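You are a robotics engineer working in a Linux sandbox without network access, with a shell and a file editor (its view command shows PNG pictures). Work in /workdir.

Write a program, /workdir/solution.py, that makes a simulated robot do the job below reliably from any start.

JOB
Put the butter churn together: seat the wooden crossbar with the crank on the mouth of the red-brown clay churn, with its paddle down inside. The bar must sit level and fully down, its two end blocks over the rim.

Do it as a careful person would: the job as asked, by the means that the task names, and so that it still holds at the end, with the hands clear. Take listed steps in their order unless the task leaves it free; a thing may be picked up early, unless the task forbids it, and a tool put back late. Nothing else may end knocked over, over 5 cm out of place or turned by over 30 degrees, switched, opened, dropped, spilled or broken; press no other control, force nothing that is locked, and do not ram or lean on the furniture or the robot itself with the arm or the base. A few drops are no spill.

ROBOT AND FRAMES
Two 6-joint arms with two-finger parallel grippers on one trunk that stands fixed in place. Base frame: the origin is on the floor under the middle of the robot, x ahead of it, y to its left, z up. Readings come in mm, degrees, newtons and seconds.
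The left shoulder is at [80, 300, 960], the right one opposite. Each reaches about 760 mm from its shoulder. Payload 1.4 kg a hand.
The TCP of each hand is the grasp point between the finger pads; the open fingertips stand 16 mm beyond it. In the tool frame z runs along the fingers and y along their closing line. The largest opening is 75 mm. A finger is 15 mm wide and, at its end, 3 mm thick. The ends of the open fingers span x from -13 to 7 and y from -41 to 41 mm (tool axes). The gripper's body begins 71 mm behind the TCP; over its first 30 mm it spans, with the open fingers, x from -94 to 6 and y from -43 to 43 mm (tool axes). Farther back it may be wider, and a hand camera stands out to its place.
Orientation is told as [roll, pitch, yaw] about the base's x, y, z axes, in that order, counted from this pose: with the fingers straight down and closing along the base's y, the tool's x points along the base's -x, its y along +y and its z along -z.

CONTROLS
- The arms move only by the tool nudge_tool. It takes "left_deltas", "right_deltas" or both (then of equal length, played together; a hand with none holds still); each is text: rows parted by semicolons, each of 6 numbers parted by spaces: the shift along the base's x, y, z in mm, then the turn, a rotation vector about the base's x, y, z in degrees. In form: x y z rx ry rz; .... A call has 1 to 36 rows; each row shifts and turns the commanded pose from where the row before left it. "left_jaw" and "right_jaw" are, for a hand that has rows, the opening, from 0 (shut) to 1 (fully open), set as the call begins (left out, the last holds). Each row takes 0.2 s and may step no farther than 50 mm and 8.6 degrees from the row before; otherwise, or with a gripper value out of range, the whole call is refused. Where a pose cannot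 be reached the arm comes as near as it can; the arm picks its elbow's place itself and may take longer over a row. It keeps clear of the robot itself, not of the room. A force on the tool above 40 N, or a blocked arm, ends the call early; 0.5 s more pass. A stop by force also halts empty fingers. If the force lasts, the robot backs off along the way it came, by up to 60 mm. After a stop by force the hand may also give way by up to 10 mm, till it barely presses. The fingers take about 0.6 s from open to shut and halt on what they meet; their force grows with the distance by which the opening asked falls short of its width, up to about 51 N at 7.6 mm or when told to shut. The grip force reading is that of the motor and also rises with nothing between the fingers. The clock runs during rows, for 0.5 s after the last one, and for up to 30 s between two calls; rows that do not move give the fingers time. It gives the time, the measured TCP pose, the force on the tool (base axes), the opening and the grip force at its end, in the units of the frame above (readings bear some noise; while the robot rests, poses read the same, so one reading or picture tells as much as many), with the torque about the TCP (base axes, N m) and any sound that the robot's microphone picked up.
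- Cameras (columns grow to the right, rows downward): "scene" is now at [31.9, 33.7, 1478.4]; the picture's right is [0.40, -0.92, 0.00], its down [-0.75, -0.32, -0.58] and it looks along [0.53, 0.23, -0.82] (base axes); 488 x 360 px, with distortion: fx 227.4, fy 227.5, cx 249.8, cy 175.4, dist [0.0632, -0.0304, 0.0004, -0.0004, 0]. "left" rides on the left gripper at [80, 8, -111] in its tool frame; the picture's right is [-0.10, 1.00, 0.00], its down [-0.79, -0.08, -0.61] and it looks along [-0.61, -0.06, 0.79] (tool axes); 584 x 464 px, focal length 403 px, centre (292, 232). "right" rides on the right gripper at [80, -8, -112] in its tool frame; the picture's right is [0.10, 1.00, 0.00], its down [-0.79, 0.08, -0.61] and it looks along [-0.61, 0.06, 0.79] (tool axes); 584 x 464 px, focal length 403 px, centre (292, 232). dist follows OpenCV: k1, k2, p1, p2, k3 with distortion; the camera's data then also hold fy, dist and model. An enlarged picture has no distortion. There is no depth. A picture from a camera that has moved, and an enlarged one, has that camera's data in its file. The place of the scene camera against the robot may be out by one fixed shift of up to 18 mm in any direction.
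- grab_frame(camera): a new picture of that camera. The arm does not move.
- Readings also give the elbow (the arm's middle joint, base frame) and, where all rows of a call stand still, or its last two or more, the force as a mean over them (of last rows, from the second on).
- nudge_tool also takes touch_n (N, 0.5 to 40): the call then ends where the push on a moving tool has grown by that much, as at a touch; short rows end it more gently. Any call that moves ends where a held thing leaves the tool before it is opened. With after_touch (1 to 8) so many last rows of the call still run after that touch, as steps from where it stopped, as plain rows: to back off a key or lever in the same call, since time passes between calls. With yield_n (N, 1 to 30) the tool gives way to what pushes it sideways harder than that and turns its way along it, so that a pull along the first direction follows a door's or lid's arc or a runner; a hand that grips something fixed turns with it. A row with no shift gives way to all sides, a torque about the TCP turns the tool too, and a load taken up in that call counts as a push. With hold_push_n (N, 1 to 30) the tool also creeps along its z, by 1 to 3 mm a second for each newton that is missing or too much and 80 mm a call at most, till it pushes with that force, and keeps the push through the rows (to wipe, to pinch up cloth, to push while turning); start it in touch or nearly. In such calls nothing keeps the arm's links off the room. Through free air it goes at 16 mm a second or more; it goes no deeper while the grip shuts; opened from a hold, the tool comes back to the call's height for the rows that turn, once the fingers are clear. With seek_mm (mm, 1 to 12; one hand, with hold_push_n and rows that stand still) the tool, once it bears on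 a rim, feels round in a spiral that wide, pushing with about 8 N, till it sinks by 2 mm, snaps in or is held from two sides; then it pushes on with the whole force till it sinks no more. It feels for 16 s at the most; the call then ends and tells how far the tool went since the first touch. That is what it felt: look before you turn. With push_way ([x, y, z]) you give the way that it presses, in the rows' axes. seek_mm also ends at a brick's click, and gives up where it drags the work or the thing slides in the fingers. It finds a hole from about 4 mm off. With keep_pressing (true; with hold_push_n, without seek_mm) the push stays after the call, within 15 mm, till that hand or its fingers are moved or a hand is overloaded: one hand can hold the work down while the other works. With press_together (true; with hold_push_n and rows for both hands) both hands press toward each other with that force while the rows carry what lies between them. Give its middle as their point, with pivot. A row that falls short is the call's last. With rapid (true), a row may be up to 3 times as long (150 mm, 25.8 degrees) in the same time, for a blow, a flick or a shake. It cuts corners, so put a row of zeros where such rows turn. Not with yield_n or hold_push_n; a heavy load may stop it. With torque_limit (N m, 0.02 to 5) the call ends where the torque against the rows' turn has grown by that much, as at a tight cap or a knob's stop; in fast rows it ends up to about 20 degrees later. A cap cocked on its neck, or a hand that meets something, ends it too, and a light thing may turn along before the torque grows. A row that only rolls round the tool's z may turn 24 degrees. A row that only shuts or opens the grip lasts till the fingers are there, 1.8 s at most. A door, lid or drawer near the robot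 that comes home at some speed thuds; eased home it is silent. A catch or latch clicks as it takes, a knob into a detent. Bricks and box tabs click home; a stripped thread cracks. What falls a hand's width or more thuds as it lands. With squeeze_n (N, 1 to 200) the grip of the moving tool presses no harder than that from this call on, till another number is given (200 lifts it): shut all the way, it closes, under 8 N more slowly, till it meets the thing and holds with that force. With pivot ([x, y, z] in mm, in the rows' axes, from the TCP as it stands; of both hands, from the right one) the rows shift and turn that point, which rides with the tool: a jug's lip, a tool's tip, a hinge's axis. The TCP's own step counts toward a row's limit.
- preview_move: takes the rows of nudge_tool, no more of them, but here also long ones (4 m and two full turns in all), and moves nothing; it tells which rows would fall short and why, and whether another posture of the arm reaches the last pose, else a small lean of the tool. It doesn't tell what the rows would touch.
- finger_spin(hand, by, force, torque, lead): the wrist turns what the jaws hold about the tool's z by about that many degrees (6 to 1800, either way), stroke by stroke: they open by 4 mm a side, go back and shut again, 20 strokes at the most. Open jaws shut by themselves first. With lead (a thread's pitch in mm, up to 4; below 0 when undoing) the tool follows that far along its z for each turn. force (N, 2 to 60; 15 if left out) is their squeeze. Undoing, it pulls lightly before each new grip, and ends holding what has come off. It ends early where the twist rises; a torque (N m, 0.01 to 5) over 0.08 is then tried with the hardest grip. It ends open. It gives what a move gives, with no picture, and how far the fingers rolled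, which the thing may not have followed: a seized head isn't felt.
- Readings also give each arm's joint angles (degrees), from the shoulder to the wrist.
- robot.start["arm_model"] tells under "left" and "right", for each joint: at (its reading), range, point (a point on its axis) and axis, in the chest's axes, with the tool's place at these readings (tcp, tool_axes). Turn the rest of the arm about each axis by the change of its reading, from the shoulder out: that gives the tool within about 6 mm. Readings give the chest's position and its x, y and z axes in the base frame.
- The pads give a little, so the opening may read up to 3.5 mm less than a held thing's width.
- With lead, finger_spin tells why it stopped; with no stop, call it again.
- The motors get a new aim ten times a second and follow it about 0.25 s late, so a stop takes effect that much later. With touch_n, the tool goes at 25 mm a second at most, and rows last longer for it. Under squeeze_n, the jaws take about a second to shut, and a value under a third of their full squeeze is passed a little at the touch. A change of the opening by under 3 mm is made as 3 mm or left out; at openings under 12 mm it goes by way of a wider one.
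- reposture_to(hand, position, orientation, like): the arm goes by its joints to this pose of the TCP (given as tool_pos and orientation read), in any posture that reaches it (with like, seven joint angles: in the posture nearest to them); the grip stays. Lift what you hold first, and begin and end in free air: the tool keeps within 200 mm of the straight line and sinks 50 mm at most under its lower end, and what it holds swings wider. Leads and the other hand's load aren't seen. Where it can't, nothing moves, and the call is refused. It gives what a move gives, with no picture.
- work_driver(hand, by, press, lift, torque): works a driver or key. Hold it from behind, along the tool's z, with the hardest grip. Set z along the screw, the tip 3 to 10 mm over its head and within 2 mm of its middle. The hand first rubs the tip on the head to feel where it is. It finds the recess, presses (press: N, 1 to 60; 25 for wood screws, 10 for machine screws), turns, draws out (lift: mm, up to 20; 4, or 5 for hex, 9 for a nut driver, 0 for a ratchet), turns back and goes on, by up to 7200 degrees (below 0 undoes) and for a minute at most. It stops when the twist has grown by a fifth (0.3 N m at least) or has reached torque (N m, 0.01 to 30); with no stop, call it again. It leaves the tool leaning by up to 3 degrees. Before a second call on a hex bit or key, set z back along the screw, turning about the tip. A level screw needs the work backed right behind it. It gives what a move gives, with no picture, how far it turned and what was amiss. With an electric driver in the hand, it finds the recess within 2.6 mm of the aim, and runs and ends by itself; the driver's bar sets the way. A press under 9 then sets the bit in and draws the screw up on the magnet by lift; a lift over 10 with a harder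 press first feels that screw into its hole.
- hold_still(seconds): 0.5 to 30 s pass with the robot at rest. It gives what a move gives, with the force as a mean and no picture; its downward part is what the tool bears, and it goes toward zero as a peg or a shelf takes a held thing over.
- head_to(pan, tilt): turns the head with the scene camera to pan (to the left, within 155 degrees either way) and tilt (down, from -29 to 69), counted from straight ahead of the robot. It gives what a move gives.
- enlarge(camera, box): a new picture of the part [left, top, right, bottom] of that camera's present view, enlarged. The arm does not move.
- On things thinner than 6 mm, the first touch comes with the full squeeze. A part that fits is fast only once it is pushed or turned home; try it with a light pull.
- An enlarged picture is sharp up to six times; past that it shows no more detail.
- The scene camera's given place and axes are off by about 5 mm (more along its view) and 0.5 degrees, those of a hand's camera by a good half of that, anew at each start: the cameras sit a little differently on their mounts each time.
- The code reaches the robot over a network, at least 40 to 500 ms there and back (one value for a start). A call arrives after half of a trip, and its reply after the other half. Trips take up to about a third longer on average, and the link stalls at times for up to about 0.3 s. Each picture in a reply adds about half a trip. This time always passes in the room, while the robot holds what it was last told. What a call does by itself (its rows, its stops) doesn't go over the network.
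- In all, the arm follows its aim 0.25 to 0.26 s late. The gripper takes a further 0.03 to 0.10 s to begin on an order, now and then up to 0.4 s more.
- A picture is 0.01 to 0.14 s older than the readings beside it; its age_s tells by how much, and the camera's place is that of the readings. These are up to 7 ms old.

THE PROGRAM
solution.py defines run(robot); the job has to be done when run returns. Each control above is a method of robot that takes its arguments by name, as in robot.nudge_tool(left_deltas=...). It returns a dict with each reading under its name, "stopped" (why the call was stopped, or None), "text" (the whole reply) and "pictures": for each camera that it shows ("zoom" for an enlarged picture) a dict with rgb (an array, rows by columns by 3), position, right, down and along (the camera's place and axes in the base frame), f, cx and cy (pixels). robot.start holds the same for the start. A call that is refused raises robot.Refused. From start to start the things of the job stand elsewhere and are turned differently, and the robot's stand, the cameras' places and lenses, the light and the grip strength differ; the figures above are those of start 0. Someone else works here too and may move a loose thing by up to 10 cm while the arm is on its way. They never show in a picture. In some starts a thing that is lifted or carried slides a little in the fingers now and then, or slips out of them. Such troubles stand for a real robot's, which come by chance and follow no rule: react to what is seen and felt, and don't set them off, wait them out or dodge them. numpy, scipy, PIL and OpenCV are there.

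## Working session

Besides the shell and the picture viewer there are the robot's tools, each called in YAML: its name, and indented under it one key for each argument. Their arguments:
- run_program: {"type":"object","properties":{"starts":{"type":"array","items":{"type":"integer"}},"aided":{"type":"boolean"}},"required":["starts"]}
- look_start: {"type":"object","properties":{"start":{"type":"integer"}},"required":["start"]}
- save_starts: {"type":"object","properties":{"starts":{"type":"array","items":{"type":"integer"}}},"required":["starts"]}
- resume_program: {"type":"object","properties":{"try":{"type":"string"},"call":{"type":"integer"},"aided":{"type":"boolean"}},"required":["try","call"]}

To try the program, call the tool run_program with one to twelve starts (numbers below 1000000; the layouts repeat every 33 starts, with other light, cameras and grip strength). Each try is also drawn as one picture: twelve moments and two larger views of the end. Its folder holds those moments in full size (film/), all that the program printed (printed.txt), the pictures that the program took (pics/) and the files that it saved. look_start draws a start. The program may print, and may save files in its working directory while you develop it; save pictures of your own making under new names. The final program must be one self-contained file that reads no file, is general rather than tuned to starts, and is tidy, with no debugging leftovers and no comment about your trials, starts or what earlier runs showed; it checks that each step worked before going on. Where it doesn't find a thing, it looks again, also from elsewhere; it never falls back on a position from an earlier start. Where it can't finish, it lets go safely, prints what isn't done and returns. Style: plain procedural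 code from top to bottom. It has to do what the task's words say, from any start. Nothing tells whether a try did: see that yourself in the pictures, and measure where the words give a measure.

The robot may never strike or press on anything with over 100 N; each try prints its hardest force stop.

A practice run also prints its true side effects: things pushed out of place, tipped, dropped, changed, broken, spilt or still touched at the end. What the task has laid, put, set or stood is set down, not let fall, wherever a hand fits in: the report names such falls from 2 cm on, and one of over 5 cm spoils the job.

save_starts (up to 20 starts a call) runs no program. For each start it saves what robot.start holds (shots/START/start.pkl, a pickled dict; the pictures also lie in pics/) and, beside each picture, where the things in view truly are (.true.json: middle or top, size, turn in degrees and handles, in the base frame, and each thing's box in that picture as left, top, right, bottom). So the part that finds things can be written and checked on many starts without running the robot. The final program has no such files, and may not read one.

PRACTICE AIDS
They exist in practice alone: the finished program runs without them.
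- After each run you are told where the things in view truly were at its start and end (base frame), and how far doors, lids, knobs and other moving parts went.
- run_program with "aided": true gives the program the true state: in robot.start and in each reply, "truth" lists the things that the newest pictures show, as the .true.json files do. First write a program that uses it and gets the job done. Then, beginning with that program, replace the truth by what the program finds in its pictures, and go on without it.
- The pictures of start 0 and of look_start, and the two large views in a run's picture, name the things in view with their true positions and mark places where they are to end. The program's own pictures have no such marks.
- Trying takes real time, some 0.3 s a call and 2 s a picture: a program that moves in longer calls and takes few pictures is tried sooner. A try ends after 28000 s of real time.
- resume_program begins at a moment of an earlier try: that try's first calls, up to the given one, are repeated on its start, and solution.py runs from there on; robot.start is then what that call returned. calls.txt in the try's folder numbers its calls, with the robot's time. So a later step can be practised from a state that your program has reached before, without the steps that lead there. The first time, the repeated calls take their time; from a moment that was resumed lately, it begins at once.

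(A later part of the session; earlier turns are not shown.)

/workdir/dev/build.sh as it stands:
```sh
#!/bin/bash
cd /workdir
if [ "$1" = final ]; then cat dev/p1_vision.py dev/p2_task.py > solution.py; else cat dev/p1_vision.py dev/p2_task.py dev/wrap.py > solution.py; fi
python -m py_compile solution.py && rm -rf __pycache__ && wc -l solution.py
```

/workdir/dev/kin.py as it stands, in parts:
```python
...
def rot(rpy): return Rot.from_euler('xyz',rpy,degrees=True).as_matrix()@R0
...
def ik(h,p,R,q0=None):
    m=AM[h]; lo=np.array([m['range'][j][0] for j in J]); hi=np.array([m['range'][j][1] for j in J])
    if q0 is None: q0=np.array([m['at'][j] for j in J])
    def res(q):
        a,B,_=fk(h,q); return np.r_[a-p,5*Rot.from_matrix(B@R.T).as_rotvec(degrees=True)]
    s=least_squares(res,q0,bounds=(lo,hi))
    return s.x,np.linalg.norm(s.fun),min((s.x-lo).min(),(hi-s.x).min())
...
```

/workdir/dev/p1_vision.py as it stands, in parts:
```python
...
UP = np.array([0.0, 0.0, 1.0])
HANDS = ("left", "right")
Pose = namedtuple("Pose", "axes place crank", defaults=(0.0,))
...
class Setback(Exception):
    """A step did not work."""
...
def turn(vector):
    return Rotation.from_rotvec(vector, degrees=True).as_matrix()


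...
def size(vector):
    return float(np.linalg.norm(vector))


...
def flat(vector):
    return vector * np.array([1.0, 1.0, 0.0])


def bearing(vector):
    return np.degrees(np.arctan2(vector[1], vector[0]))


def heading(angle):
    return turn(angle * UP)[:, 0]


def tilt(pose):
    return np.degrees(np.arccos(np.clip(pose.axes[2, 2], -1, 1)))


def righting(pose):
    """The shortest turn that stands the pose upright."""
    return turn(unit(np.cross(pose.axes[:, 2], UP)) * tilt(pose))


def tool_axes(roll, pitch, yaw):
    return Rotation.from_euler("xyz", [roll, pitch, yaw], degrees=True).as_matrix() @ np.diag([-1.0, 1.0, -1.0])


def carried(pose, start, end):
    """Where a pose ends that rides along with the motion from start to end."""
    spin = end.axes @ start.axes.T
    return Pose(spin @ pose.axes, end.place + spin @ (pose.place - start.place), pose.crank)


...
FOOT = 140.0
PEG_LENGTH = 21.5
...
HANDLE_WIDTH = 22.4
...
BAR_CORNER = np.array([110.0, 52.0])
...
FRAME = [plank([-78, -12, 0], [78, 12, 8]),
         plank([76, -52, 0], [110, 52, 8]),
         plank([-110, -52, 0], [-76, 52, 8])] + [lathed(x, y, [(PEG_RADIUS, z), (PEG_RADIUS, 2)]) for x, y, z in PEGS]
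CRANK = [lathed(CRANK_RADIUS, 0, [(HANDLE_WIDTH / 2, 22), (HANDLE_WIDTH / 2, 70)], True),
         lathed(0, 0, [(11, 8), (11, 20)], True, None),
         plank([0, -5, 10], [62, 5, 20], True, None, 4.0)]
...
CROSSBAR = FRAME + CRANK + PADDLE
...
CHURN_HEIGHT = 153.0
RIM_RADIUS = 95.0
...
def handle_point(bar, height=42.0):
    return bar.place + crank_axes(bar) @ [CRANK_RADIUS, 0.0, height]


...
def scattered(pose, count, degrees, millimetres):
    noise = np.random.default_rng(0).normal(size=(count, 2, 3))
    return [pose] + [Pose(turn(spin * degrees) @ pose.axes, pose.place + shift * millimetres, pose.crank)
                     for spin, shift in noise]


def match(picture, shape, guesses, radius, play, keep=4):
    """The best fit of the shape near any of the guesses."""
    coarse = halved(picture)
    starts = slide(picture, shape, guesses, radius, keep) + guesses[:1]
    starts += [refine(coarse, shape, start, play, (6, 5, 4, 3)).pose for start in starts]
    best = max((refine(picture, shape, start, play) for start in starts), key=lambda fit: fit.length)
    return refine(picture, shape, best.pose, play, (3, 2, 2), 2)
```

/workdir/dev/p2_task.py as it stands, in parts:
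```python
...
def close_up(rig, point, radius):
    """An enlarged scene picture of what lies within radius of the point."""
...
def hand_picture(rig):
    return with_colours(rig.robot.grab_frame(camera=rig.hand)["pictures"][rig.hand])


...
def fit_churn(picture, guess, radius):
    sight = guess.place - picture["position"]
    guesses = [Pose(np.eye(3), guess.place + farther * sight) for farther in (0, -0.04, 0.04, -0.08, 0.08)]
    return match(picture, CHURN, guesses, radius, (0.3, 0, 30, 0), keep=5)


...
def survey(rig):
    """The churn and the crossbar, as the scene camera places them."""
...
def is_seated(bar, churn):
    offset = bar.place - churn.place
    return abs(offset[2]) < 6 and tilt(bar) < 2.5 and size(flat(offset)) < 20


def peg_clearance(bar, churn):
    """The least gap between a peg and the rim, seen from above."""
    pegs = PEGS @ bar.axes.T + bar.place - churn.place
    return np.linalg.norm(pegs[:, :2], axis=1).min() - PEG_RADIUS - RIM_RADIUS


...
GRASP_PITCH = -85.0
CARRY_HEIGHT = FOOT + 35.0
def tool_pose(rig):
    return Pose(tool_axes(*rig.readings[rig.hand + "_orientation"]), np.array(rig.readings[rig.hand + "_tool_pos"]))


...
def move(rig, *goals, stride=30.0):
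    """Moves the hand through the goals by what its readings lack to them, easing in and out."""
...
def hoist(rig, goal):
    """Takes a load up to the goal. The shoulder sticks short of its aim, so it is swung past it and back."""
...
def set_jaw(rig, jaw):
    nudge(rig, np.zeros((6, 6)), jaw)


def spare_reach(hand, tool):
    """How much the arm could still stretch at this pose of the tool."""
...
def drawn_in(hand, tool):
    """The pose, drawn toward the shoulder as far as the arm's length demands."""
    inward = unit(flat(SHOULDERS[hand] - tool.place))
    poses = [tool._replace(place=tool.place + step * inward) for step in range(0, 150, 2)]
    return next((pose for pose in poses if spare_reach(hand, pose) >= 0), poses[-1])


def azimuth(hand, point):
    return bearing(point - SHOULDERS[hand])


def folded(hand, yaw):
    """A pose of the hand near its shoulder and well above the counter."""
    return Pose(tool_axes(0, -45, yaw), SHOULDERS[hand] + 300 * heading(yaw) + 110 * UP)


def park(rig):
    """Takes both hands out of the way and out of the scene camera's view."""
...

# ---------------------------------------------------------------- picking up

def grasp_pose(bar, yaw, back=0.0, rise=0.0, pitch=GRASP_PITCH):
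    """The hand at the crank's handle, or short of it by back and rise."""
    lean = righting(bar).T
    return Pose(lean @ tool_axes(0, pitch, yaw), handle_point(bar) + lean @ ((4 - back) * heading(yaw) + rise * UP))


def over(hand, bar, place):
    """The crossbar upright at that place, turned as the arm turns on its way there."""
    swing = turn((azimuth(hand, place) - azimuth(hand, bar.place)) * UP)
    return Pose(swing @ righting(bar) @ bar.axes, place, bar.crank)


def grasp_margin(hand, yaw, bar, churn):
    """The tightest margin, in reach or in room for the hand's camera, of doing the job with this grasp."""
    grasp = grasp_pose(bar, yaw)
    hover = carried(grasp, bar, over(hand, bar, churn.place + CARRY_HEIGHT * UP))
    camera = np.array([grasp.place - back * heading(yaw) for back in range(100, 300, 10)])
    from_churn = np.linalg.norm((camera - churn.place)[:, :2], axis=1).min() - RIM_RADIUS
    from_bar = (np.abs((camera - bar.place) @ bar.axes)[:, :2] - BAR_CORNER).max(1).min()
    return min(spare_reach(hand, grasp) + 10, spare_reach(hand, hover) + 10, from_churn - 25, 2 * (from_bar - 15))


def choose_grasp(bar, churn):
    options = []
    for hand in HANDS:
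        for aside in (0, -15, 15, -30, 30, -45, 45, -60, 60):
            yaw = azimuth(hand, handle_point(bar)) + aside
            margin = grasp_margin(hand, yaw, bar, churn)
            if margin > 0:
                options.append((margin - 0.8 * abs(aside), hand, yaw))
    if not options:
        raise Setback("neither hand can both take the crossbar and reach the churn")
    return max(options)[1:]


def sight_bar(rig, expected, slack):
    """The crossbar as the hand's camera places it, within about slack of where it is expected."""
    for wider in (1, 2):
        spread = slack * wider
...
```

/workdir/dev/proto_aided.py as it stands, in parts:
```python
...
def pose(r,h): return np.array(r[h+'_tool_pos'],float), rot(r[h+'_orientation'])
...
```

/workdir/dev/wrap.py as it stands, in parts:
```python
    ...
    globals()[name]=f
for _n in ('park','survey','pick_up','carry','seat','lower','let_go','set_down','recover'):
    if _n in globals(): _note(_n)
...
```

View /workdir/pics/a.png

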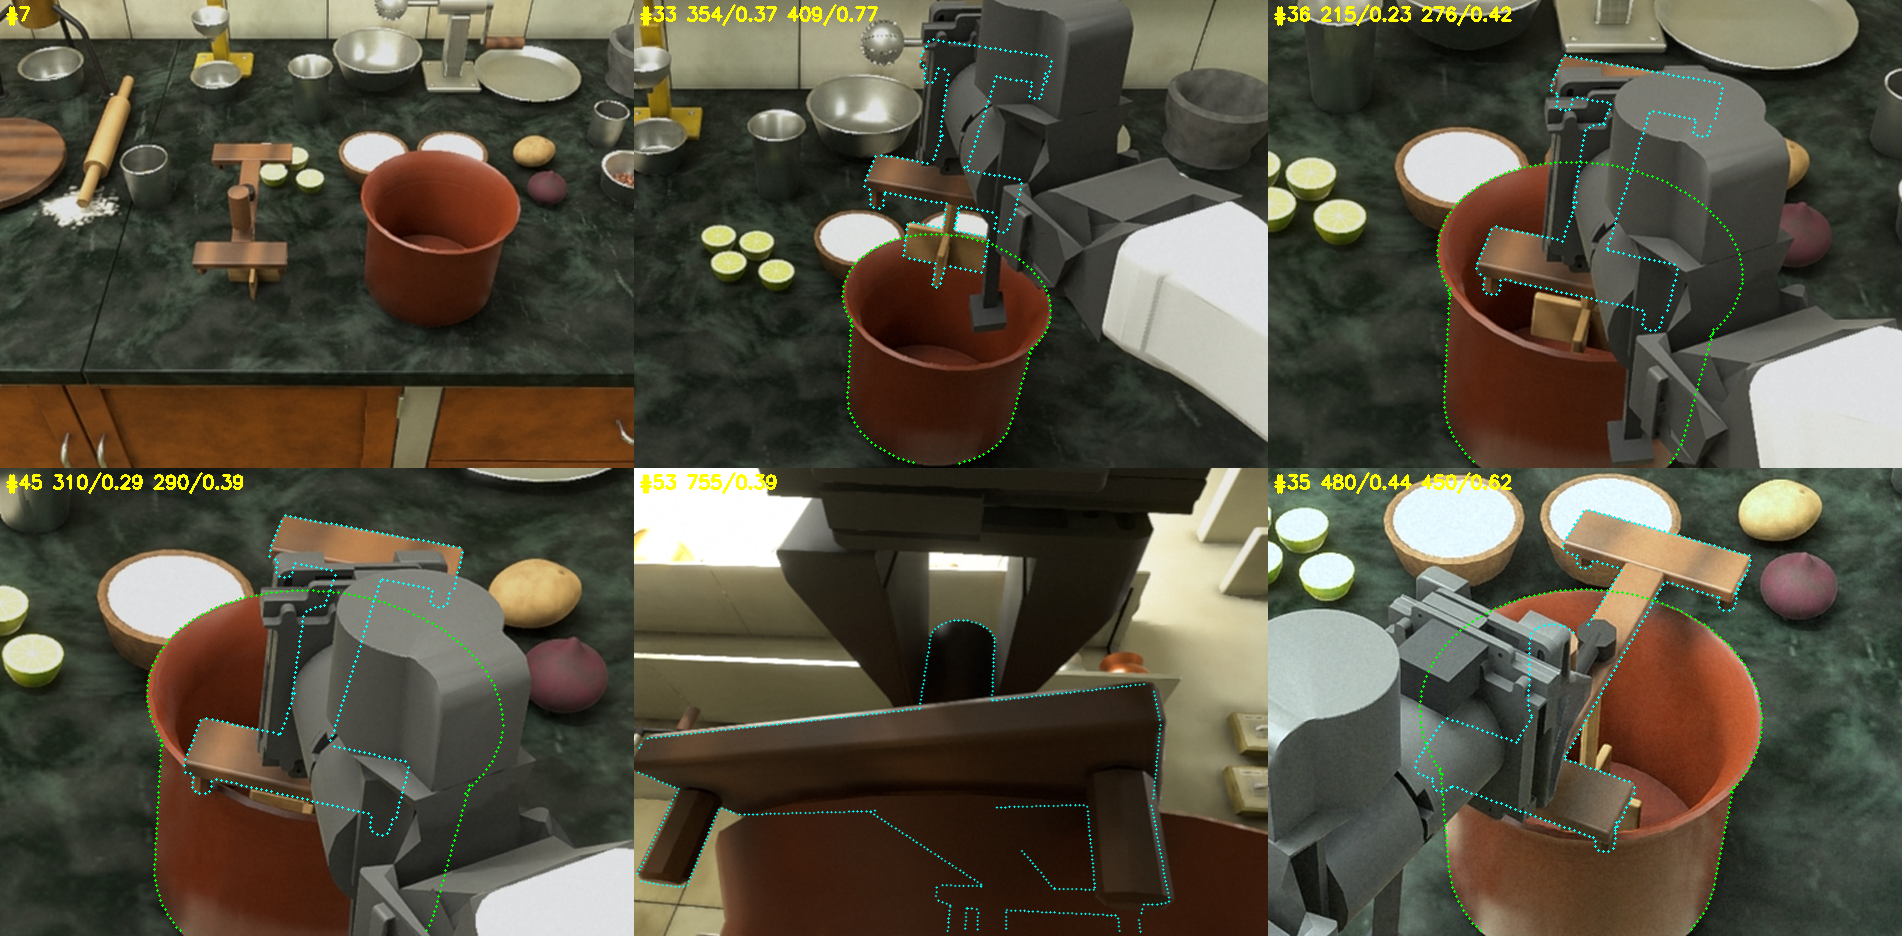

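```bash
cd /workdir && python - <<'E'
s=open('dev/p2_task.py').read()
a=s.index("# ---------------------------------------------------------------- picking up")
s=s[:a]+'''# ---------------------------------------------------------------- picking up

def grasp_pose(bar, yaw, back=0.0, rise=0.0, pitch=GRASP_PITCH):
    """The hand at the crank's handle, or short of it by back and rise."""
    lean = righting(bar).T
    return Pose(lean @ tool_axes(0, pitch, yaw), handle_point(bar) + lean @ ((4 - back) * heading(yaw) + rise * UP))


def upright(bar, place, swing=0.0):
    return Pose(turn(swing * UP) @ righting(bar) @ bar.axes, place, bar.crank)


def hovering(hand, yaw, bar, churn):
    """The crossbar over the churn, turned so that the hand hides little of it from the scene camera."""
    seating_yaw = azimuth(hand, churn.place) + (-12 if hand == "left" else 12)
    return upright(bar, churn.place + CARRY_HEIGHT * UP, seating_yaw - yaw)


def grasp_margin(hand, yaw, bar, churn):
    """The tightest margin, in reach or in room for the hand's camera, of doing the job with this grasp."""
    grasp = grasp_pose(bar, yaw)
    hover = carried(grasp, bar, hovering(hand, yaw, bar, churn))
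    camera_path = grasp.place - np.outer(range(105, 300, 10), heading(yaw))
    from_bar = (np.abs((camera_path - bar.place) @ bar.axes)[:, :2] - BAR_CORNER).max(1).min()
    from_shaft, from_churn = (np.linalg.norm((camera_path - thing.place)[:, :2], axis=1).min() for thing in (bar, churn))
    if from_bar < 15 or from_shaft < RIM_RADIUS + 20:
        return 0.0
    return min(spare_reach(hand, grasp) + 10, spare_reach(hand, hover) + 10, from_churn - RIM_RADIUS - 20)


def choose_grasp(bar, churn):
    options = []
    for hand in HANDS:
        for aside in range(-60, 61, 10):
            yaw = azimuth(hand, handle_point(bar)) + aside
            margin = grasp_margin(hand, yaw, bar, churn)
            if margin > 0:
                options.append((margin - 0.8 * abs(aside), hand, yaw))
    if not options:
        raise Setback("neither hand can both take the crossbar and reach the churn")
    return max(options)[1:]


def sight_bar(rig, expected, slack):
    """The crossbar as the hand's camera places it, within about slack of where it is expected."""
    for spread in (slack, 1.5 * slack):
        guesses = scattered(expected, 50, 1 + spread / 30, spread / 6)
        fit = match(hand_picture(rig), CROSSBAR, guesses, spread, (2 + spread / 10, 2 + spread / 10, spread / 2, 2))
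        if fit.share > 0.35 and fit.length > 350:
            return fit.pose
    raise Setback("the hand's camera does not see the crossbar where it was")


def check_unmoved(rig, bar, churn):
    picture = close_up(rig, (bar.place + churn.place) / 2 - 40 * UP, 150 + size(bar.place - churn.place) / 3)
    bar_fit = match(picture, CROSSBAR, [bar], 110, (2, 5, 20, 1))
    churn_fit = fit_churn(picture, churn, 110)
    if bar_fit.length < 120 or size(bar_fit.pose.place - bar.place) > 20:
        raise Setback("the crossbar is no longer where it was")
    if churn_fit.share > 0.3 and size(churn_fit.pose.place - churn.place) > 25:
        raise Setback("the churn has been moved")


def is_holding(rig):
    return abs(rig.readings[rig.hand + "_gripper_width"] - (HANDLE_WIDTH - 1)) < 5


def held_bar(rig):
    """The crossbar in the hand, as the arm's readings place it."""
    return carried(rig.grip, Pose(np.eye(3), np.zeros(3)), tool_pose(rig))


def note_grip(rig, bar):
    rig.grip = carried(bar, tool_pose(rig), Pose(np.eye(3), np.zeros(3)))


def check_grip(rig, look=True):
    """Makes sure that the crossbar is in the hand and notes how it sits there."""
    if not is_holding(rig):
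        raise Setback("the handle is not between the fingers")
    if look:
        note_grip(rig, sight_bar(rig, held_bar(rig), 15))


def pick_up(rig, yaw, bar, churn):
    """Closes in on the handle step by step, looking after each, and grips it."""
    move(rig, folded(rig.hand, azimuth(rig.hand, handle_point(bar))), stride=45)
    move(rig, grasp_pose(bar, yaw, 150, 25, -50))
    check_unmoved(rig, bar, churn)
    felt = sight_bar(rig, bar, 70)
    for back, rise, pitch, tolerance in ((90, 8, -72, 20), (45, 2, GRASP_PITCH, 9), (0, 0, GRASP_PITCH, 6)):
        for _ in range(4):
            move(rig, grasp_pose(felt, yaw, back, rise, pitch), stride=20)
            before, felt = felt, sight_bar(rig, felt, 20)
            if size(felt.place - before.place) > 25:
                raise Setback("the crossbar has been moved")
            if size(grasp_pose(felt, yaw, back, rise, pitch).place - tool_pose(rig).place) < tolerance:
                break
        else:
            raise Setback("the hand did not line up with the handle")
    note_grip(rig, felt)
    rig.rest = felt
    set_jaw(rig, 0)
    check_grip(rig)


# ------------------------------------------------------- carrying and seating

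def shifted(pose, start, end):
    """The pose, turned and shifted in itself as start was to become end."""
    return Pose(end.axes @ start.axes.T @ pose.axes, pose.place + end.place - start.place, pose.crank)


def hand_for(rig, felt):
    """The pose of the tool that puts the held crossbar there, by the arm's readings."""
    return drawn_in(rig.hand, carried(tool_pose(rig), held_bar(rig), felt))


def carry(rig, yaw, bar, churn):
    """Lifts the crossbar until its paddle clears the rim and takes it over the churn."""
    hover = hovering(rig.hand, yaw, bar, churn)
    for goal in (upright(bar, flat(bar.place) + hover.place[2] * UP), hover):
        hoist(rig, hand_for(rig, shifted(rig.rest, bar, goal)))
        check_grip(rig)
    return shifted(bar, rig.rest, held_bar(rig))


def track_churn(picture, churn, radius):
    """The churn where it was, or where it has been moved to."""
    fit = fit_churn(picture, churn, radius)
    if fit.length < 150:
        raise Setback("the churn is not where it was")
    return churn if size(fit.pose.place - churn.place) < 6 else fit.pose


def watch(rig, bar, churn, slack):
    """The held crossbar and the churn, as the scene camera sees them now."""
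    height = bar.place[2] - churn.place[2]
    before = held_bar(rig)
    check_grip(rig, look=height > PEG_LENGTH)
    bar = shifted(bar, before, held_bar(rig))
    picture = close_up(rig, churn.place + (height / 2 - 15) * UP, 110 + height / 2)
    shape = CROSSBAR if height > 70 else FRAME + CRANK
    fit = match(picture, shape, scattered(bar, 40, 2.5, slack / 5), slack, (4, 4, slack / 2, 1))
    if fit.length < 180:
        raise Setback("the scene camera does not see the crossbar in the hand")
    return fit.pose, track_churn(picture, churn, 15)


def lower(rig, bar, churn, height):
    """Moves the crossbar to be level and that high over the middle of the mouth."""
    before = held_bar(rig)
    move(rig, hand_for(rig, shifted(before, bar, upright(bar, churn.place + height * UP))), stride=12)
    return watch(rig, shifted(bar, before, held_bar(rig)), churn, 15)


def line_up(rig, bar, churn, height, is_good):
    for _ in range(5):
        bar, churn = lower(rig, bar, churn, height)
        if is_good(bar, churn):
            return bar, churn
    raise Setback("the crossbar did not line up with the churn")


def paddle_fits(bar, churn):
    return size(flat(bar.place - FOOT * bar.axes[:, 2] - churn.place)) < 20 and tilt(bar) < 5


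def pegs_fit(bar, churn):
    return peg_clearance(bar, churn) > 2.5 and tilt(bar) < 2.5 and bar.place[2] - churn.place[2] < PEG_LENGTH + 18


def seat(rig, bar, churn):
    """Lowers the paddle into the churn and the bar onto the rim, with the pegs outside it."""
    churn = track_churn(close_up(rig, churn.place - 40 * UP, 240), churn, 130)
    bar, churn = watch(rig, bar, churn, 40)
    if not paddle_fits(bar, churn):
        bar, churn = line_up(rig, bar, churn, CARRY_HEIGHT, paddle_fits)
    bar, churn = line_up(rig, bar, churn, 60, paddle_fits)
    for _ in range(3):
        bar, churn = line_up(rig, bar, churn, PEG_LENGTH + 10, pegs_fit)
        for height in (5, -8, -8, -8):
            bar, churn = lower(rig, bar, churn, height)
            if height < 0 and is_seated(bar, churn):
                return
            if peg_clearance(bar, churn) < -3:
                break
    raise Setback("the crossbar did not go down on the rim")


# ---------------------------------------------------------------- letting go

def put_back(rig):
    """Stands the held crossbar where it was taken from."""
    if size(held_bar(rig).place - rig.rest.place) > 15:
        top = (rig.rest.place[2] + CHURN_HEIGHT + 35) * UP
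        for bar in (held_bar(rig), rig.rest):
            hoist(rig, hand_for(rig, bar._replace(place=flat(bar.place) + top)))
        move(rig, hand_for(rig, rig.rest._replace(place=rig.rest.place + 25 * UP)), stride=20)
    for _ in range(4):
        move(rig, hand_for(rig, rig.rest._replace(place=rig.rest.place - 8 * UP)), stride=10)
        if held_bar(rig).place[2] < rig.rest.place[2] + 3:
            break


def let_go(rig):
    """Opens the hand and backs it away from the handle."""
    set_jaw(rig, 1)
    rig.grip = None
    tool = tool_pose(rig)
    yaw = bearing(tool.axes[:, 2])
    move(rig, tool._replace(place=tool.place - 50 * heading(yaw) + 6 * UP), stride=15)
    move(rig, Pose(tool_axes(0, -55, yaw), tool.place - 90 * heading(yaw) + 80 * UP))


def back_out(rig):
    """Leaves the crossbar resting and the hand clear, as far as the arm allows."""
    for step in [put_back, let_go] if rig.grip and is_holding(rig) else [let_go]:
        try:
            step(rig)
        except (Setback, rig.robot.Refused) as setback:
            print(f"While backing out: {setback}.")


def run(robot):
    rig = SimpleNamespace(robot=robot, readings=robot.start, view=None, hand=None, grip=None, rest=None)
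    for tries_left in range(4, -1, -1):
        at_work = False
        try:
            park(rig)
            churn, bar = survey(rig)
            if is_seated(bar, churn):
                print("The crossbar sits level on the churn with its paddle inside.")
                return
            if tries_left:
                rig.hand, yaw = choose_grasp(bar, churn)
                at_work = True
                pick_up(rig, yaw, bar, churn)
                seat(rig, carry(rig, yaw, bar, churn), churn)
                let_go(rig)
        except (Setback, robot.Refused) as setback:
            print(f"Setback: {setback}.")
            if at_work:
                back_out(rig)
    print("Not done: the crossbar is not seated on the churn.")
'''
open('dev/p2_task.py','w').write(s)
w=open('dev/wrap.py').read()
w=w.replace("'set_down','recover'","'put_back','back_out'")
open('dev/wrap.py','w').write(w)
E
dev/build.sh; cat > dev/lg.sh <<'E'
#!/bin/bash
sed -n "/${2:-.}/,\$p" /workdir/runs/$1/log.txt | cut -c1-200 | sed -E "s/\{'camera': '([a-z]+)'(, 'box'.*\])?\}/\1/"
E
chmod +x dev/lg.sh; python - <<'E'
import sys; sys.path.insert(0,'/workdir/dev')
from kin import *
for r,z,p in ((280,1085,-55),(250,1085,-55),(320,1005,-50),(253,1070,-45),(400,1000,-85),(360,1000,-85)):
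    print(r,z,p,[np.round(x,1) for x in ik('left',np.array([60+r,300,z]),rot([0,p,0]))])
E
```

```text
775 solution.py
280 1085 -55 [array([  0. , -34.7, 119.5,  40.1,  90. ,  -0. ]), np.float64(0.0), np.float64(47.9)]
250 1085 -55 [array([  0. , -41. , 121.5,  44.5,  90. ,   0. ]), np.float64(0.0), np.float64(43.5)]
320 1005 -50 [array([  0. , -24.1, 129.6,  24.5,  90. ,  -0. ]), np.float64(0.0), np.float64(45.4)]
253 1070 -45 [array([  0. , -32.5, 115.8,  51.8,  90. ,   0. ]), np.float64(0.0), np.float64(36.2)]
400 1000 -85 [array([  0. , -12.2, 153.4, -46.2,  90. ,  -0. ]), np.float64(0.0), np.float64(21.6)]
360 1000 -85 [array([  0. , -24.1, 160.5, -41.4,  90. ,  -0. ]), np.float64(0.0), np.float64(14.5)]
```

run_program:
  starts: [5,14,15,16]
  aided: true

```text
start 5: the program ran to its end; ended at 93 s after 52 calls; force stops 0; side effects: none; picture: runs/012_start5/film.png
truly, at the start (base frame, mm): churn crossbar middle [680.0, 100.0, 933.0], turned -180.0 degrees; butter churn middle [679.0, -133.0, 876.0], turned -36.0 degrees; churn crank middle [659.0, 100.0, 905.0], turned to 0.0 degrees (shut 0.0, open 360.0)
truly, at the end (base frame, mm): churn crossbar middle [681.0, -134.0, 947.0], turned 172.0 degrees
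truly, parts that move: churn crank turns from 0 (shut) to 360 (open) degrees: 0 at the start, -1.2 to 0 on the way, -1.2 at the end
The crossbar sits level on the churn with its paddle inside.

start 14: the program ran to its end; ended at 93 s after 52 calls; force stops 0; side effects: none; picture: runs/012_start14/film.png
truly, at the start (base frame, mm): churn crossbar middle [630.0, 100.0, 933.0], turned -180.0 degrees; butter churn middle [570.0, -73.0, 876.0], turned -6.0 degrees; churn crank middle [609.0, 100.0, 905.0], turned to 0.0 degrees (shut 0.0, open 360.0); batter cup middle [799.0, 270.0, 838.0], turned 170.0 degrees; beetroot middle [800.0, -330.0, 826.0], turned -24.0 degrees; linen top drawer middle [671.0, -450.0, 606.0], slid to 0.0 (shut 0.0, open 360.0)
truly, at the end (base frame, mm): churn crossbar middle [571.0, -73.0, 947.0], turned 153.0 degrees
truly, parts that move: churn crank turns from 0 (shut) to 360 (open) degrees: 0 at the start, -0.8 to 0 on the way, -0.8 at the end; linen top drawer slides from 0 (shut) to 360 (open) mm: 0 at the start, 0 to 0 on the way, 0 at the end
The crossbar sits level on the churn with its paddle inside.

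start 15: the program ran to its end; ended at 88 s after 54 calls; force stops 0; side effects: none; picture: runs/012_start15/film.png
truly, at the start (base frame, mm): churn crossbar middle [630.0, 100.0, 933.0], turned -180.0 degrees; churn crank middle [609.0, 100.0, 905.0], turned to 0.0 degrees (shut 0.0, open 360.0); butter churn middle [640.0, -96.0, 876.0], turned 167.0 degrees; batter cup middle [799.0, 270.0, 838.0], turned 170.0 degrees; beetroot middle [800.0, -330.0, 826.0], turned -24.0 degrees; linen top drawer middle [671.0, -450.0, 606.0], slid to 0.0 (shut 0.0, open 360.0)
truly, at the end (base frame, mm): churn crossbar middle [641.0, -97.0, 947.0], turned -177.0 degrees
truly, parts that move: churn crank turns from 0 (shut) to 360 (open) degrees: 0 at the start, -0.5 to 0 on the way, -0.5 at the end; linen top drawer slides from 0 (shut) to 360 (open) mm: 0 at the start, 0 to 0 on the way, 0 at the end
The crossbar sits level on the churn with its paddle inside.

start 16: the program ran to its end; ended at 76 s after 50 calls; force stops 0; side effects: none; picture: runs/012_start16/film.png
truly, at the start (base frame, mm): churn crossbar middle [680.0, 200.0, 933.0], turned -180.0 degrees; churn crank middle [659.0, 200.0, 905.0], turned to 0.0 degrees (shut 0.0, open 360.0); butter churn middle [631.0, -81.0, 876.0], turned -151.0 degrees; linen top drawer middle [721.0, -350.0, 606.0], slid to 0.0 (shut 0.0, open 360.0)
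truly, at the end (base frame, mm): churn crossbar middle [628.0, -82.0, 947.0], turned 144.0 degrees
truly, parts that move: churn crank turns from 0 (shut) to 360 (open) degrees: 0 at the start, 0 to 0.3 on the way, 0.1 at the end; linen top drawer slides from 0 (shut) to 360 (open) mm: 0 at the start, 0 to 0 on the way, 0 at the end
The crossbar sits level on the churn with its paddle inside.
```

run_program:
  starts: [17,18,19,20,21,22,23,24,25,26,27,28]

```text
start 17: the program ran to its end; ended at 99 s after 55 calls; force stops 0; side effects: none; picture: runs/013_start17/film.png
truly, at the start (base frame, mm): churn crossbar middle [630.0, 150.0, 933.0], turned -180.0 degrees; churn crank middle [609.0, 150.0, 905.0], turned to 0.0 degrees (shut 0.0, open 360.0); butter churn middle [620.0, -91.0, 876.0], turned 57.0 degrees; linen top drawer middle [671.0, -400.0, 606.0], slid to 0.0 (shut 0.0, open 360.0); beetroot middle [800.0, -280.0, 826.0], turned -24.0 degrees; batter cup middle [799.0, 320.0, 838.0], turned 170.0 degrees; peanut bowl middle [821.0, -411.0, 821.0], turned -36.0 degrees
truly, at the end (base frame, mm): churn crossbar middle [621.0, -91.0, 947.0], turned 173.0 degrees
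truly, parts that move: churn crank turns from 0 (shut) to 360 (open) degrees: 0 at the start, -0.2 to 0.6 on the way, 0.6 at the end; linen top drawer slides from 0 (shut) to 360 (open) mm: 0 at the start, 0 to 0 on the way, 0 at the end
The crossbar sits level on the churn with its paddle inside.

start 18: the program ran to its end; ended at 95 s after 54 calls; force stops 0; side effects: none; picture: runs/013_start18/film.png
truly, at the start (base frame, mm): churn crossbar middle [630.0, 100.0, 933.0], turned -180.0 degrees; butter churn middle [583.0, -109.0, 876.0], turned -29.0 degrees; churn crank middle [609.0, 100.0, 905.0], turned to 0.0 degrees (shut 0.0, open 360.0); beetroot middle [800.0, -330.0, 826.0], turned -24.0 degrees; batter cup middle [799.0, 270.0, 838.0], turned 170.0 degrees; linen top drawer middle [671.0, -450.0, 606.0], slid to 0.0 (shut 0.0, open 360.0)
truly, at the end (base frame, mm): churn crossbar middle [582.0, -108.0, 947.0], turned -175.0 degrees; churn crank middle [561.0, -109.0, 918.0], turned to -0.5 degrees (shut 0.0, open 360.0)
truly, parts that move: churn crank turns from 0 (shut) to 360 (open) degrees: 0 at the start, -0.5 to 0 on the way, -0.5 at the end; linen top drawer slides from 0 (shut) to 360 (open) mm: 0 at the start, 0 to 0 on the way, 0 at the end
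The crossbar sits level on the churn with its paddle inside.

start 19: the program ran to its end; ended at 109 s after 62 calls; force stops 0; side effects: none; picture: runs/013_start19/film.png
truly, at the start (base frame, mm): churn crossbar middle [630.0, 150.0, 933.0], turned -180.0 degrees; churn crank middle [609.0, 150.0, 905.0], turned to 0.0 degrees (shut 0.0, open 360.0); butter churn middle [633.0, -65.0, 876.0], turned 104.0 degrees; linen top drawer middle [671.0, -400.0, 606.0], slid to 0.0 (shut 0.0, open 360.0); batter cup middle [799.0, 320.0, 838.0], turned 170.0 degrees; beetroot middle [800.0, -280.0, 826.0], turned -24.0 degrees; peanut bowl middle [821.0, -411.0, 821.0], turned -36.0 degrees
truly, at the end (base frame, mm): churn crossbar middle [636.0, -65.0, 947.0], turned 173.0 degrees
truly, parts that move: churn crank turns from 0 (shut) to 360 (open) degrees: 0 at the start, -0.1 to 1 on the way, 0.2 at the end; linen top drawer slides from 0 (shut) to 360 (open) mm: 0 at the start, 0 to 0 on the way, 0 at the end
The crossbar sits level on the churn with its paddle inside.

start 20: the program ran to its end; ended at 81 s after 50 calls; force stops 0; side effects: none; picture: runs/013_start20/film.png
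truly, at the start (base frame, mm): churn crossbar middle [630.0, 100.0, 933.0], turned -180.0 degrees; churn crank middle [609.0, 100.0, 905.0], turned to 0.0 degrees (shut 0.0, open 360.0); butter churn middle [657.0, -138.0, 876.0], turned -111.0 degrees; beetroot middle [800.0, -330.0, 826.0], turned -24.0 degrees; batter cup middle [799.0, 270.0, 838.0], turned 170.0 degrees; linen top drawer middle [671.0, -450.0, 606.0], slid to 0.0 (shut 0.0, open 360.0)
truly, at the end (base frame, mm): churn crossbar middle [662.0, -139.0, 947.0], turned 170.0 degrees
truly, parts that move: churn crank turns from 0 (shut) to 360 (open) degrees: 0 at the start, -0.8 to 0 on the way, -0.8 at the end; linen top drawer slides from 0 (shut) to 360 (open) mm: 0 at the start, 0 to 0 on the way, 0 at the end
The crossbar sits level on the churn with its paddle inside.

start 21: the program ran to its end; ended at 87 s after 52 calls; force stops 0; side effects: none; picture: runs/013_start21/film.png
truly, at the start (base frame, mm): churn crossbar middle [630.0, 150.0, 933.0], turned -180.0 degrees; churn crank middle [609.0, 150.0, 905.0], turned to 0.0 degrees (shut 0.0, open 360.0); butter churn middle [575.0, -219.0, 876.0], turned -124.0 degrees; batter cup middle [799.0, 320.0, 838.0], turned 170.0 degrees
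truly, at the end (base frame, mm): churn crossbar middle [581.0, -218.0, 947.0], turned 161.0 degrees; churn crank middle [561.0, -210.0, 918.0], turned to -1.3 degrees (shut 0.0, open 360.0); butter churn middle [575.0, -219.0, 876.0], turned -124.0 degrees
truly, parts that move: churn crank turns from 0 (shut) to 360 (open) degrees: 0 at the start, -1.3 to 0 on the way, -1.3 at the end
The crossbar sits level on the churn with its paddle inside.

start 22: the program ran to its end; ended at 84 s after 52 calls; force stops 0; side effects: none; picture: runs/013_start22/film.png
truly, at the start (base frame, mm): churn crossbar middle [630.0, 150.0, 933.0], turned -180.0 degrees; butter churn middle [588.0, -167.0, 876.0], turned 114.0 degrees; churn crank middle [609.0, 150.0, 905.0], turned to 0.0 degrees (shut 0.0, open 360.0); linen top drawer middle [671.0, -400.0, 606.0], slid to 0.0 (shut 0.0, open 360.0); batter cup middle [799.0, 320.0, 838.0], turned 170.0 degrees; beetroot middle [800.0, -280.0, 826.0], turned -24.0 degrees; peanut bowl middle [821.0, -411.0, 821.0], turned -36.0 degrees
truly, at the end (base frame, mm): churn crossbar middle [588.0, -167.0, 947.0], turned 165.0 degrees; churn crank middle [568.0, -162.0, 918.0], turned to -0.2 degrees (shut 0.0, open 360.0); butter churn middle [588.0, -167.0, 876.0], turned 114.0 degrees
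truly, parts that move: churn crank turns from 0 (shut) to 360 (open) degrees: 0 at the start, -0.2 to 0.1 on the way, -0.2 at the end; linen top drawer slides from 0 (shut) to 360 (open) mm: 0 at the start, 0 to 0 on the way, 0 at the end
The crossbar sits level on the churn with its paddle inside.

start 23: the program ran to its end; ended at 250 s after 113 calls; force stops 0; side effects: none; picture: runs/013_start23/film.png
truly, at the start (base frame, mm): churn crossbar middle [630.0, 100.0, 933.0], turned -180.0 degrees; butter churn middle [643.0, -154.0, 876.0], turned 22.0 degrees; churn crank middle [609.0, 100.0, 905.0], turned to 0.0 degrees (shut 0.0, open 360.0); batter cup middle [799.0, 270.0, 838.0], turned 170.0 degrees; beetroot middle [800.0, -330.0, 826.0], turned -24.0 degrees; linen top drawer middle [671.0, -450.0, 606.0], slid to 0.0 (shut 0.0, open 360.0)
truly, at the end (base frame, mm): churn crossbar middle [645.0, -156.0, 947.0], turned 168.0 degrees; churn crank middle [624.0, -151.0, 918.0], turned to -0.4 degrees (shut 0.0, open 360.0)
truly, parts that move: churn crank turns from 0 (shut) to 360 (open) degrees: 0 at the start, -0.6 to 0 on the way, -0.4 at the end; linen top drawer slides from 0 (shut) to 360 (open) mm: 0 at the start, 0 to 0 on the way, 0 at the end
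Setback: the crossbar did not line up with the churn.
The crossbar sits level on the churn with its paddle inside.

start 24: the program ran to its end; ended at 84 s after 52 calls; force stops 0; side effects: none; picture: runs/013_start24/film.png
truly, at the start (base frame, mm): churn crossbar middle [630.0, 100.0, 933.0], turned -180.0 degrees; butter churn middle [647.0, -231.0, 876.0], turned -179.0 degrees; churn crank middle [609.0, 100.0, 905.0], turned to 0.0 degrees (shut 0.0, open 360.0); batter cup middle [799.0, 270.0, 838.0], turned 170.0 degrees; linen top drawer middle [671.0, -450.0, 606.0], slid to 0.0 (shut 0.0, open 360.0)
truly, at the end (base frame, mm): churn crossbar middle [651.0, -231.0, 947.0], turned 161.0 degrees; churn crank middle [631.0, -224.0, 918.0], turned to -0.3 degrees (shut 0.0, open 360.0); butter churn middle [647.0, -231.0, 876.0], turned -179.0 degrees
truly, parts that move: churn crank turns from 0 (shut) to 360 (open) degrees: 0 at the start, -0.3 to 0 on the way, -0.3 at the end; linen top drawer slides from 0 (shut) to 360 (open) mm: 0 at the start, 0 to 0 on the way, 0 at the end
The crossbar sits level on the churn with its paddle inside.

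start 25: the program ran to its end; ended at 100 s after 66 calls; force stops 0; side effects: none; picture: runs/013_start25/film.png
truly, at the start (base frame, mm): churn crossbar middle [680.0, 150.0, 933.0], turned -180.0 degrees; butter churn middle [635.0, -186.0, 876.0], turned 77.0 degrees; churn crank middle [659.0, 150.0, 905.0], turned to 0.0 degrees (shut 0.0, open 360.0); linen top drawer middle [721.0, -400.0, 606.0], slid to 0.0 (shut 0.0, open 360.0)
truly, at the end (base frame, mm): churn crossbar middle [636.0, -185.0, 947.0], turned 163.0 degrees; churn crank middle [615.0, -179.0, 918.0], turned to 0.1 degrees (shut 0.0, open 360.0); butter churn middle [635.0, -186.0, 876.0], turned 77.0 degrees
truly, parts that move: churn crank turns from 0 (shut) to 360 (open) degrees: 0 at the start, -0.6 to 1.5 on the way, 0.1 at the end; linen top drawer slides from 0 (shut) to 360 (open) mm: 0 at the start, 0 to 0 on the way, 0 at the end
The crossbar sits level on the churn with its paddle inside.

start 26: the program ran to its end; ended at 88 s after 50 calls; force stops 0; side effects: none; picture: runs/013_start26/film.png
truly, at the start (base frame, mm): churn crossbar middle [630.0, 100.0, 933.0], turned -180.0 degrees; butter churn middle [593.0, -236.0, 876.0], turned 148.0 degrees; churn crank middle [609.0, 100.0, 905.0], turned to 0.0 degrees (shut 0.0, open 360.0); batter cup middle [799.0, 270.0, 838.0], turned 170.0 degrees; linen top drawer middle [671.0, -450.0, 606.0], slid to 0.0 (shut 0.0, open 360.0)
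truly, at the end (base frame, mm): churn crossbar middle [597.0, -237.0, 947.0], turned 161.0 degrees; churn crank middle [577.0, -231.0, 918.0], turned to -0.1 degrees (shut 0.0, open 360.0); butter churn middle [593.0, -236.0, 876.0], turned 147.0 degrees
truly, parts that move: churn crank turns from 0 (shut) to 360 (open) degrees: 0 at the start, -0.1 to 0.3 on the way, -0.1 at the end; linen top drawer slides from 0 (shut) to 360 (open) mm: 0 at the start, 0 to 0 on the way, 0 at the end
The crossbar sits level on the churn with its paddle inside.

start 27: the program ran to its end; ended at 88 s after 50 calls; force stops 0; side effects: none; picture: runs/013_start27/film.png
truly, at the start (base frame, mm): churn crossbar middle [680.0, 150.0, 933.0], turned -180.0 degrees; butter churn middle [623.0, -139.0, 876.0], turned -125.0 degrees; churn crank middle [659.0, 150.0, 905.0], turned to 0.0 degrees (shut 0.0, open 360.0); linen top drawer middle [721.0, -400.0, 606.0], slid to 0.0 (shut 0.0, open 360.0)
truly, at the end (base frame, mm): churn crossbar middle [625.0, -140.0, 947.0], turned 169.0 degrees; churn crank middle [604.0, -135.0, 918.0], turned to -1.5 degrees (shut 0.0, open 360.0)
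truly, parts that move: churn crank turns from 0 (shut) to 360 (open) degrees: 0 at the start, -1.5 to 0 on the way, -1.5 at the end; linen top drawer slides from 0 (shut) to 360 (open) mm: 0 at the start, 0 to 0 on the way, 0 at the end
The crossbar sits level on the churn with its paddle inside.

start 28: the program ran to its end; ended at 93 s after 54 calls; force stops 0; side effects: none; picture: runs/013_start28/film.png
truly, at the start (base frame, mm): churn crossbar middle [680.0, 150.0, 933.0], turned -180.0 degrees; churn crank middle [659.0, 150.0, 905.0], turned to 0.0 degrees (shut 0.0, open 360.0); butter churn middle [650.0, -102.0, 876.0], turned 83.0 degrees; linen top drawer middle [721.0, -400.0, 606.0], slid to 0.0 (shut 0.0, open 360.0)
truly, at the end (base frame, mm): churn crossbar middle [651.0, -100.0, 947.0], turned 174.0 degrees
truly, parts that move: churn crank turns from 0 (shut) to 360 (open) degrees: 0 at the start, -1.7 to 0 on the way, -1.7 at the end; linen top drawer slides from 0 (shut) to 360 (open) mm: 0 at the start, 0 to 0 on the way, 0 at the end
The crossbar sits level on the churn with its paddle inside.
```

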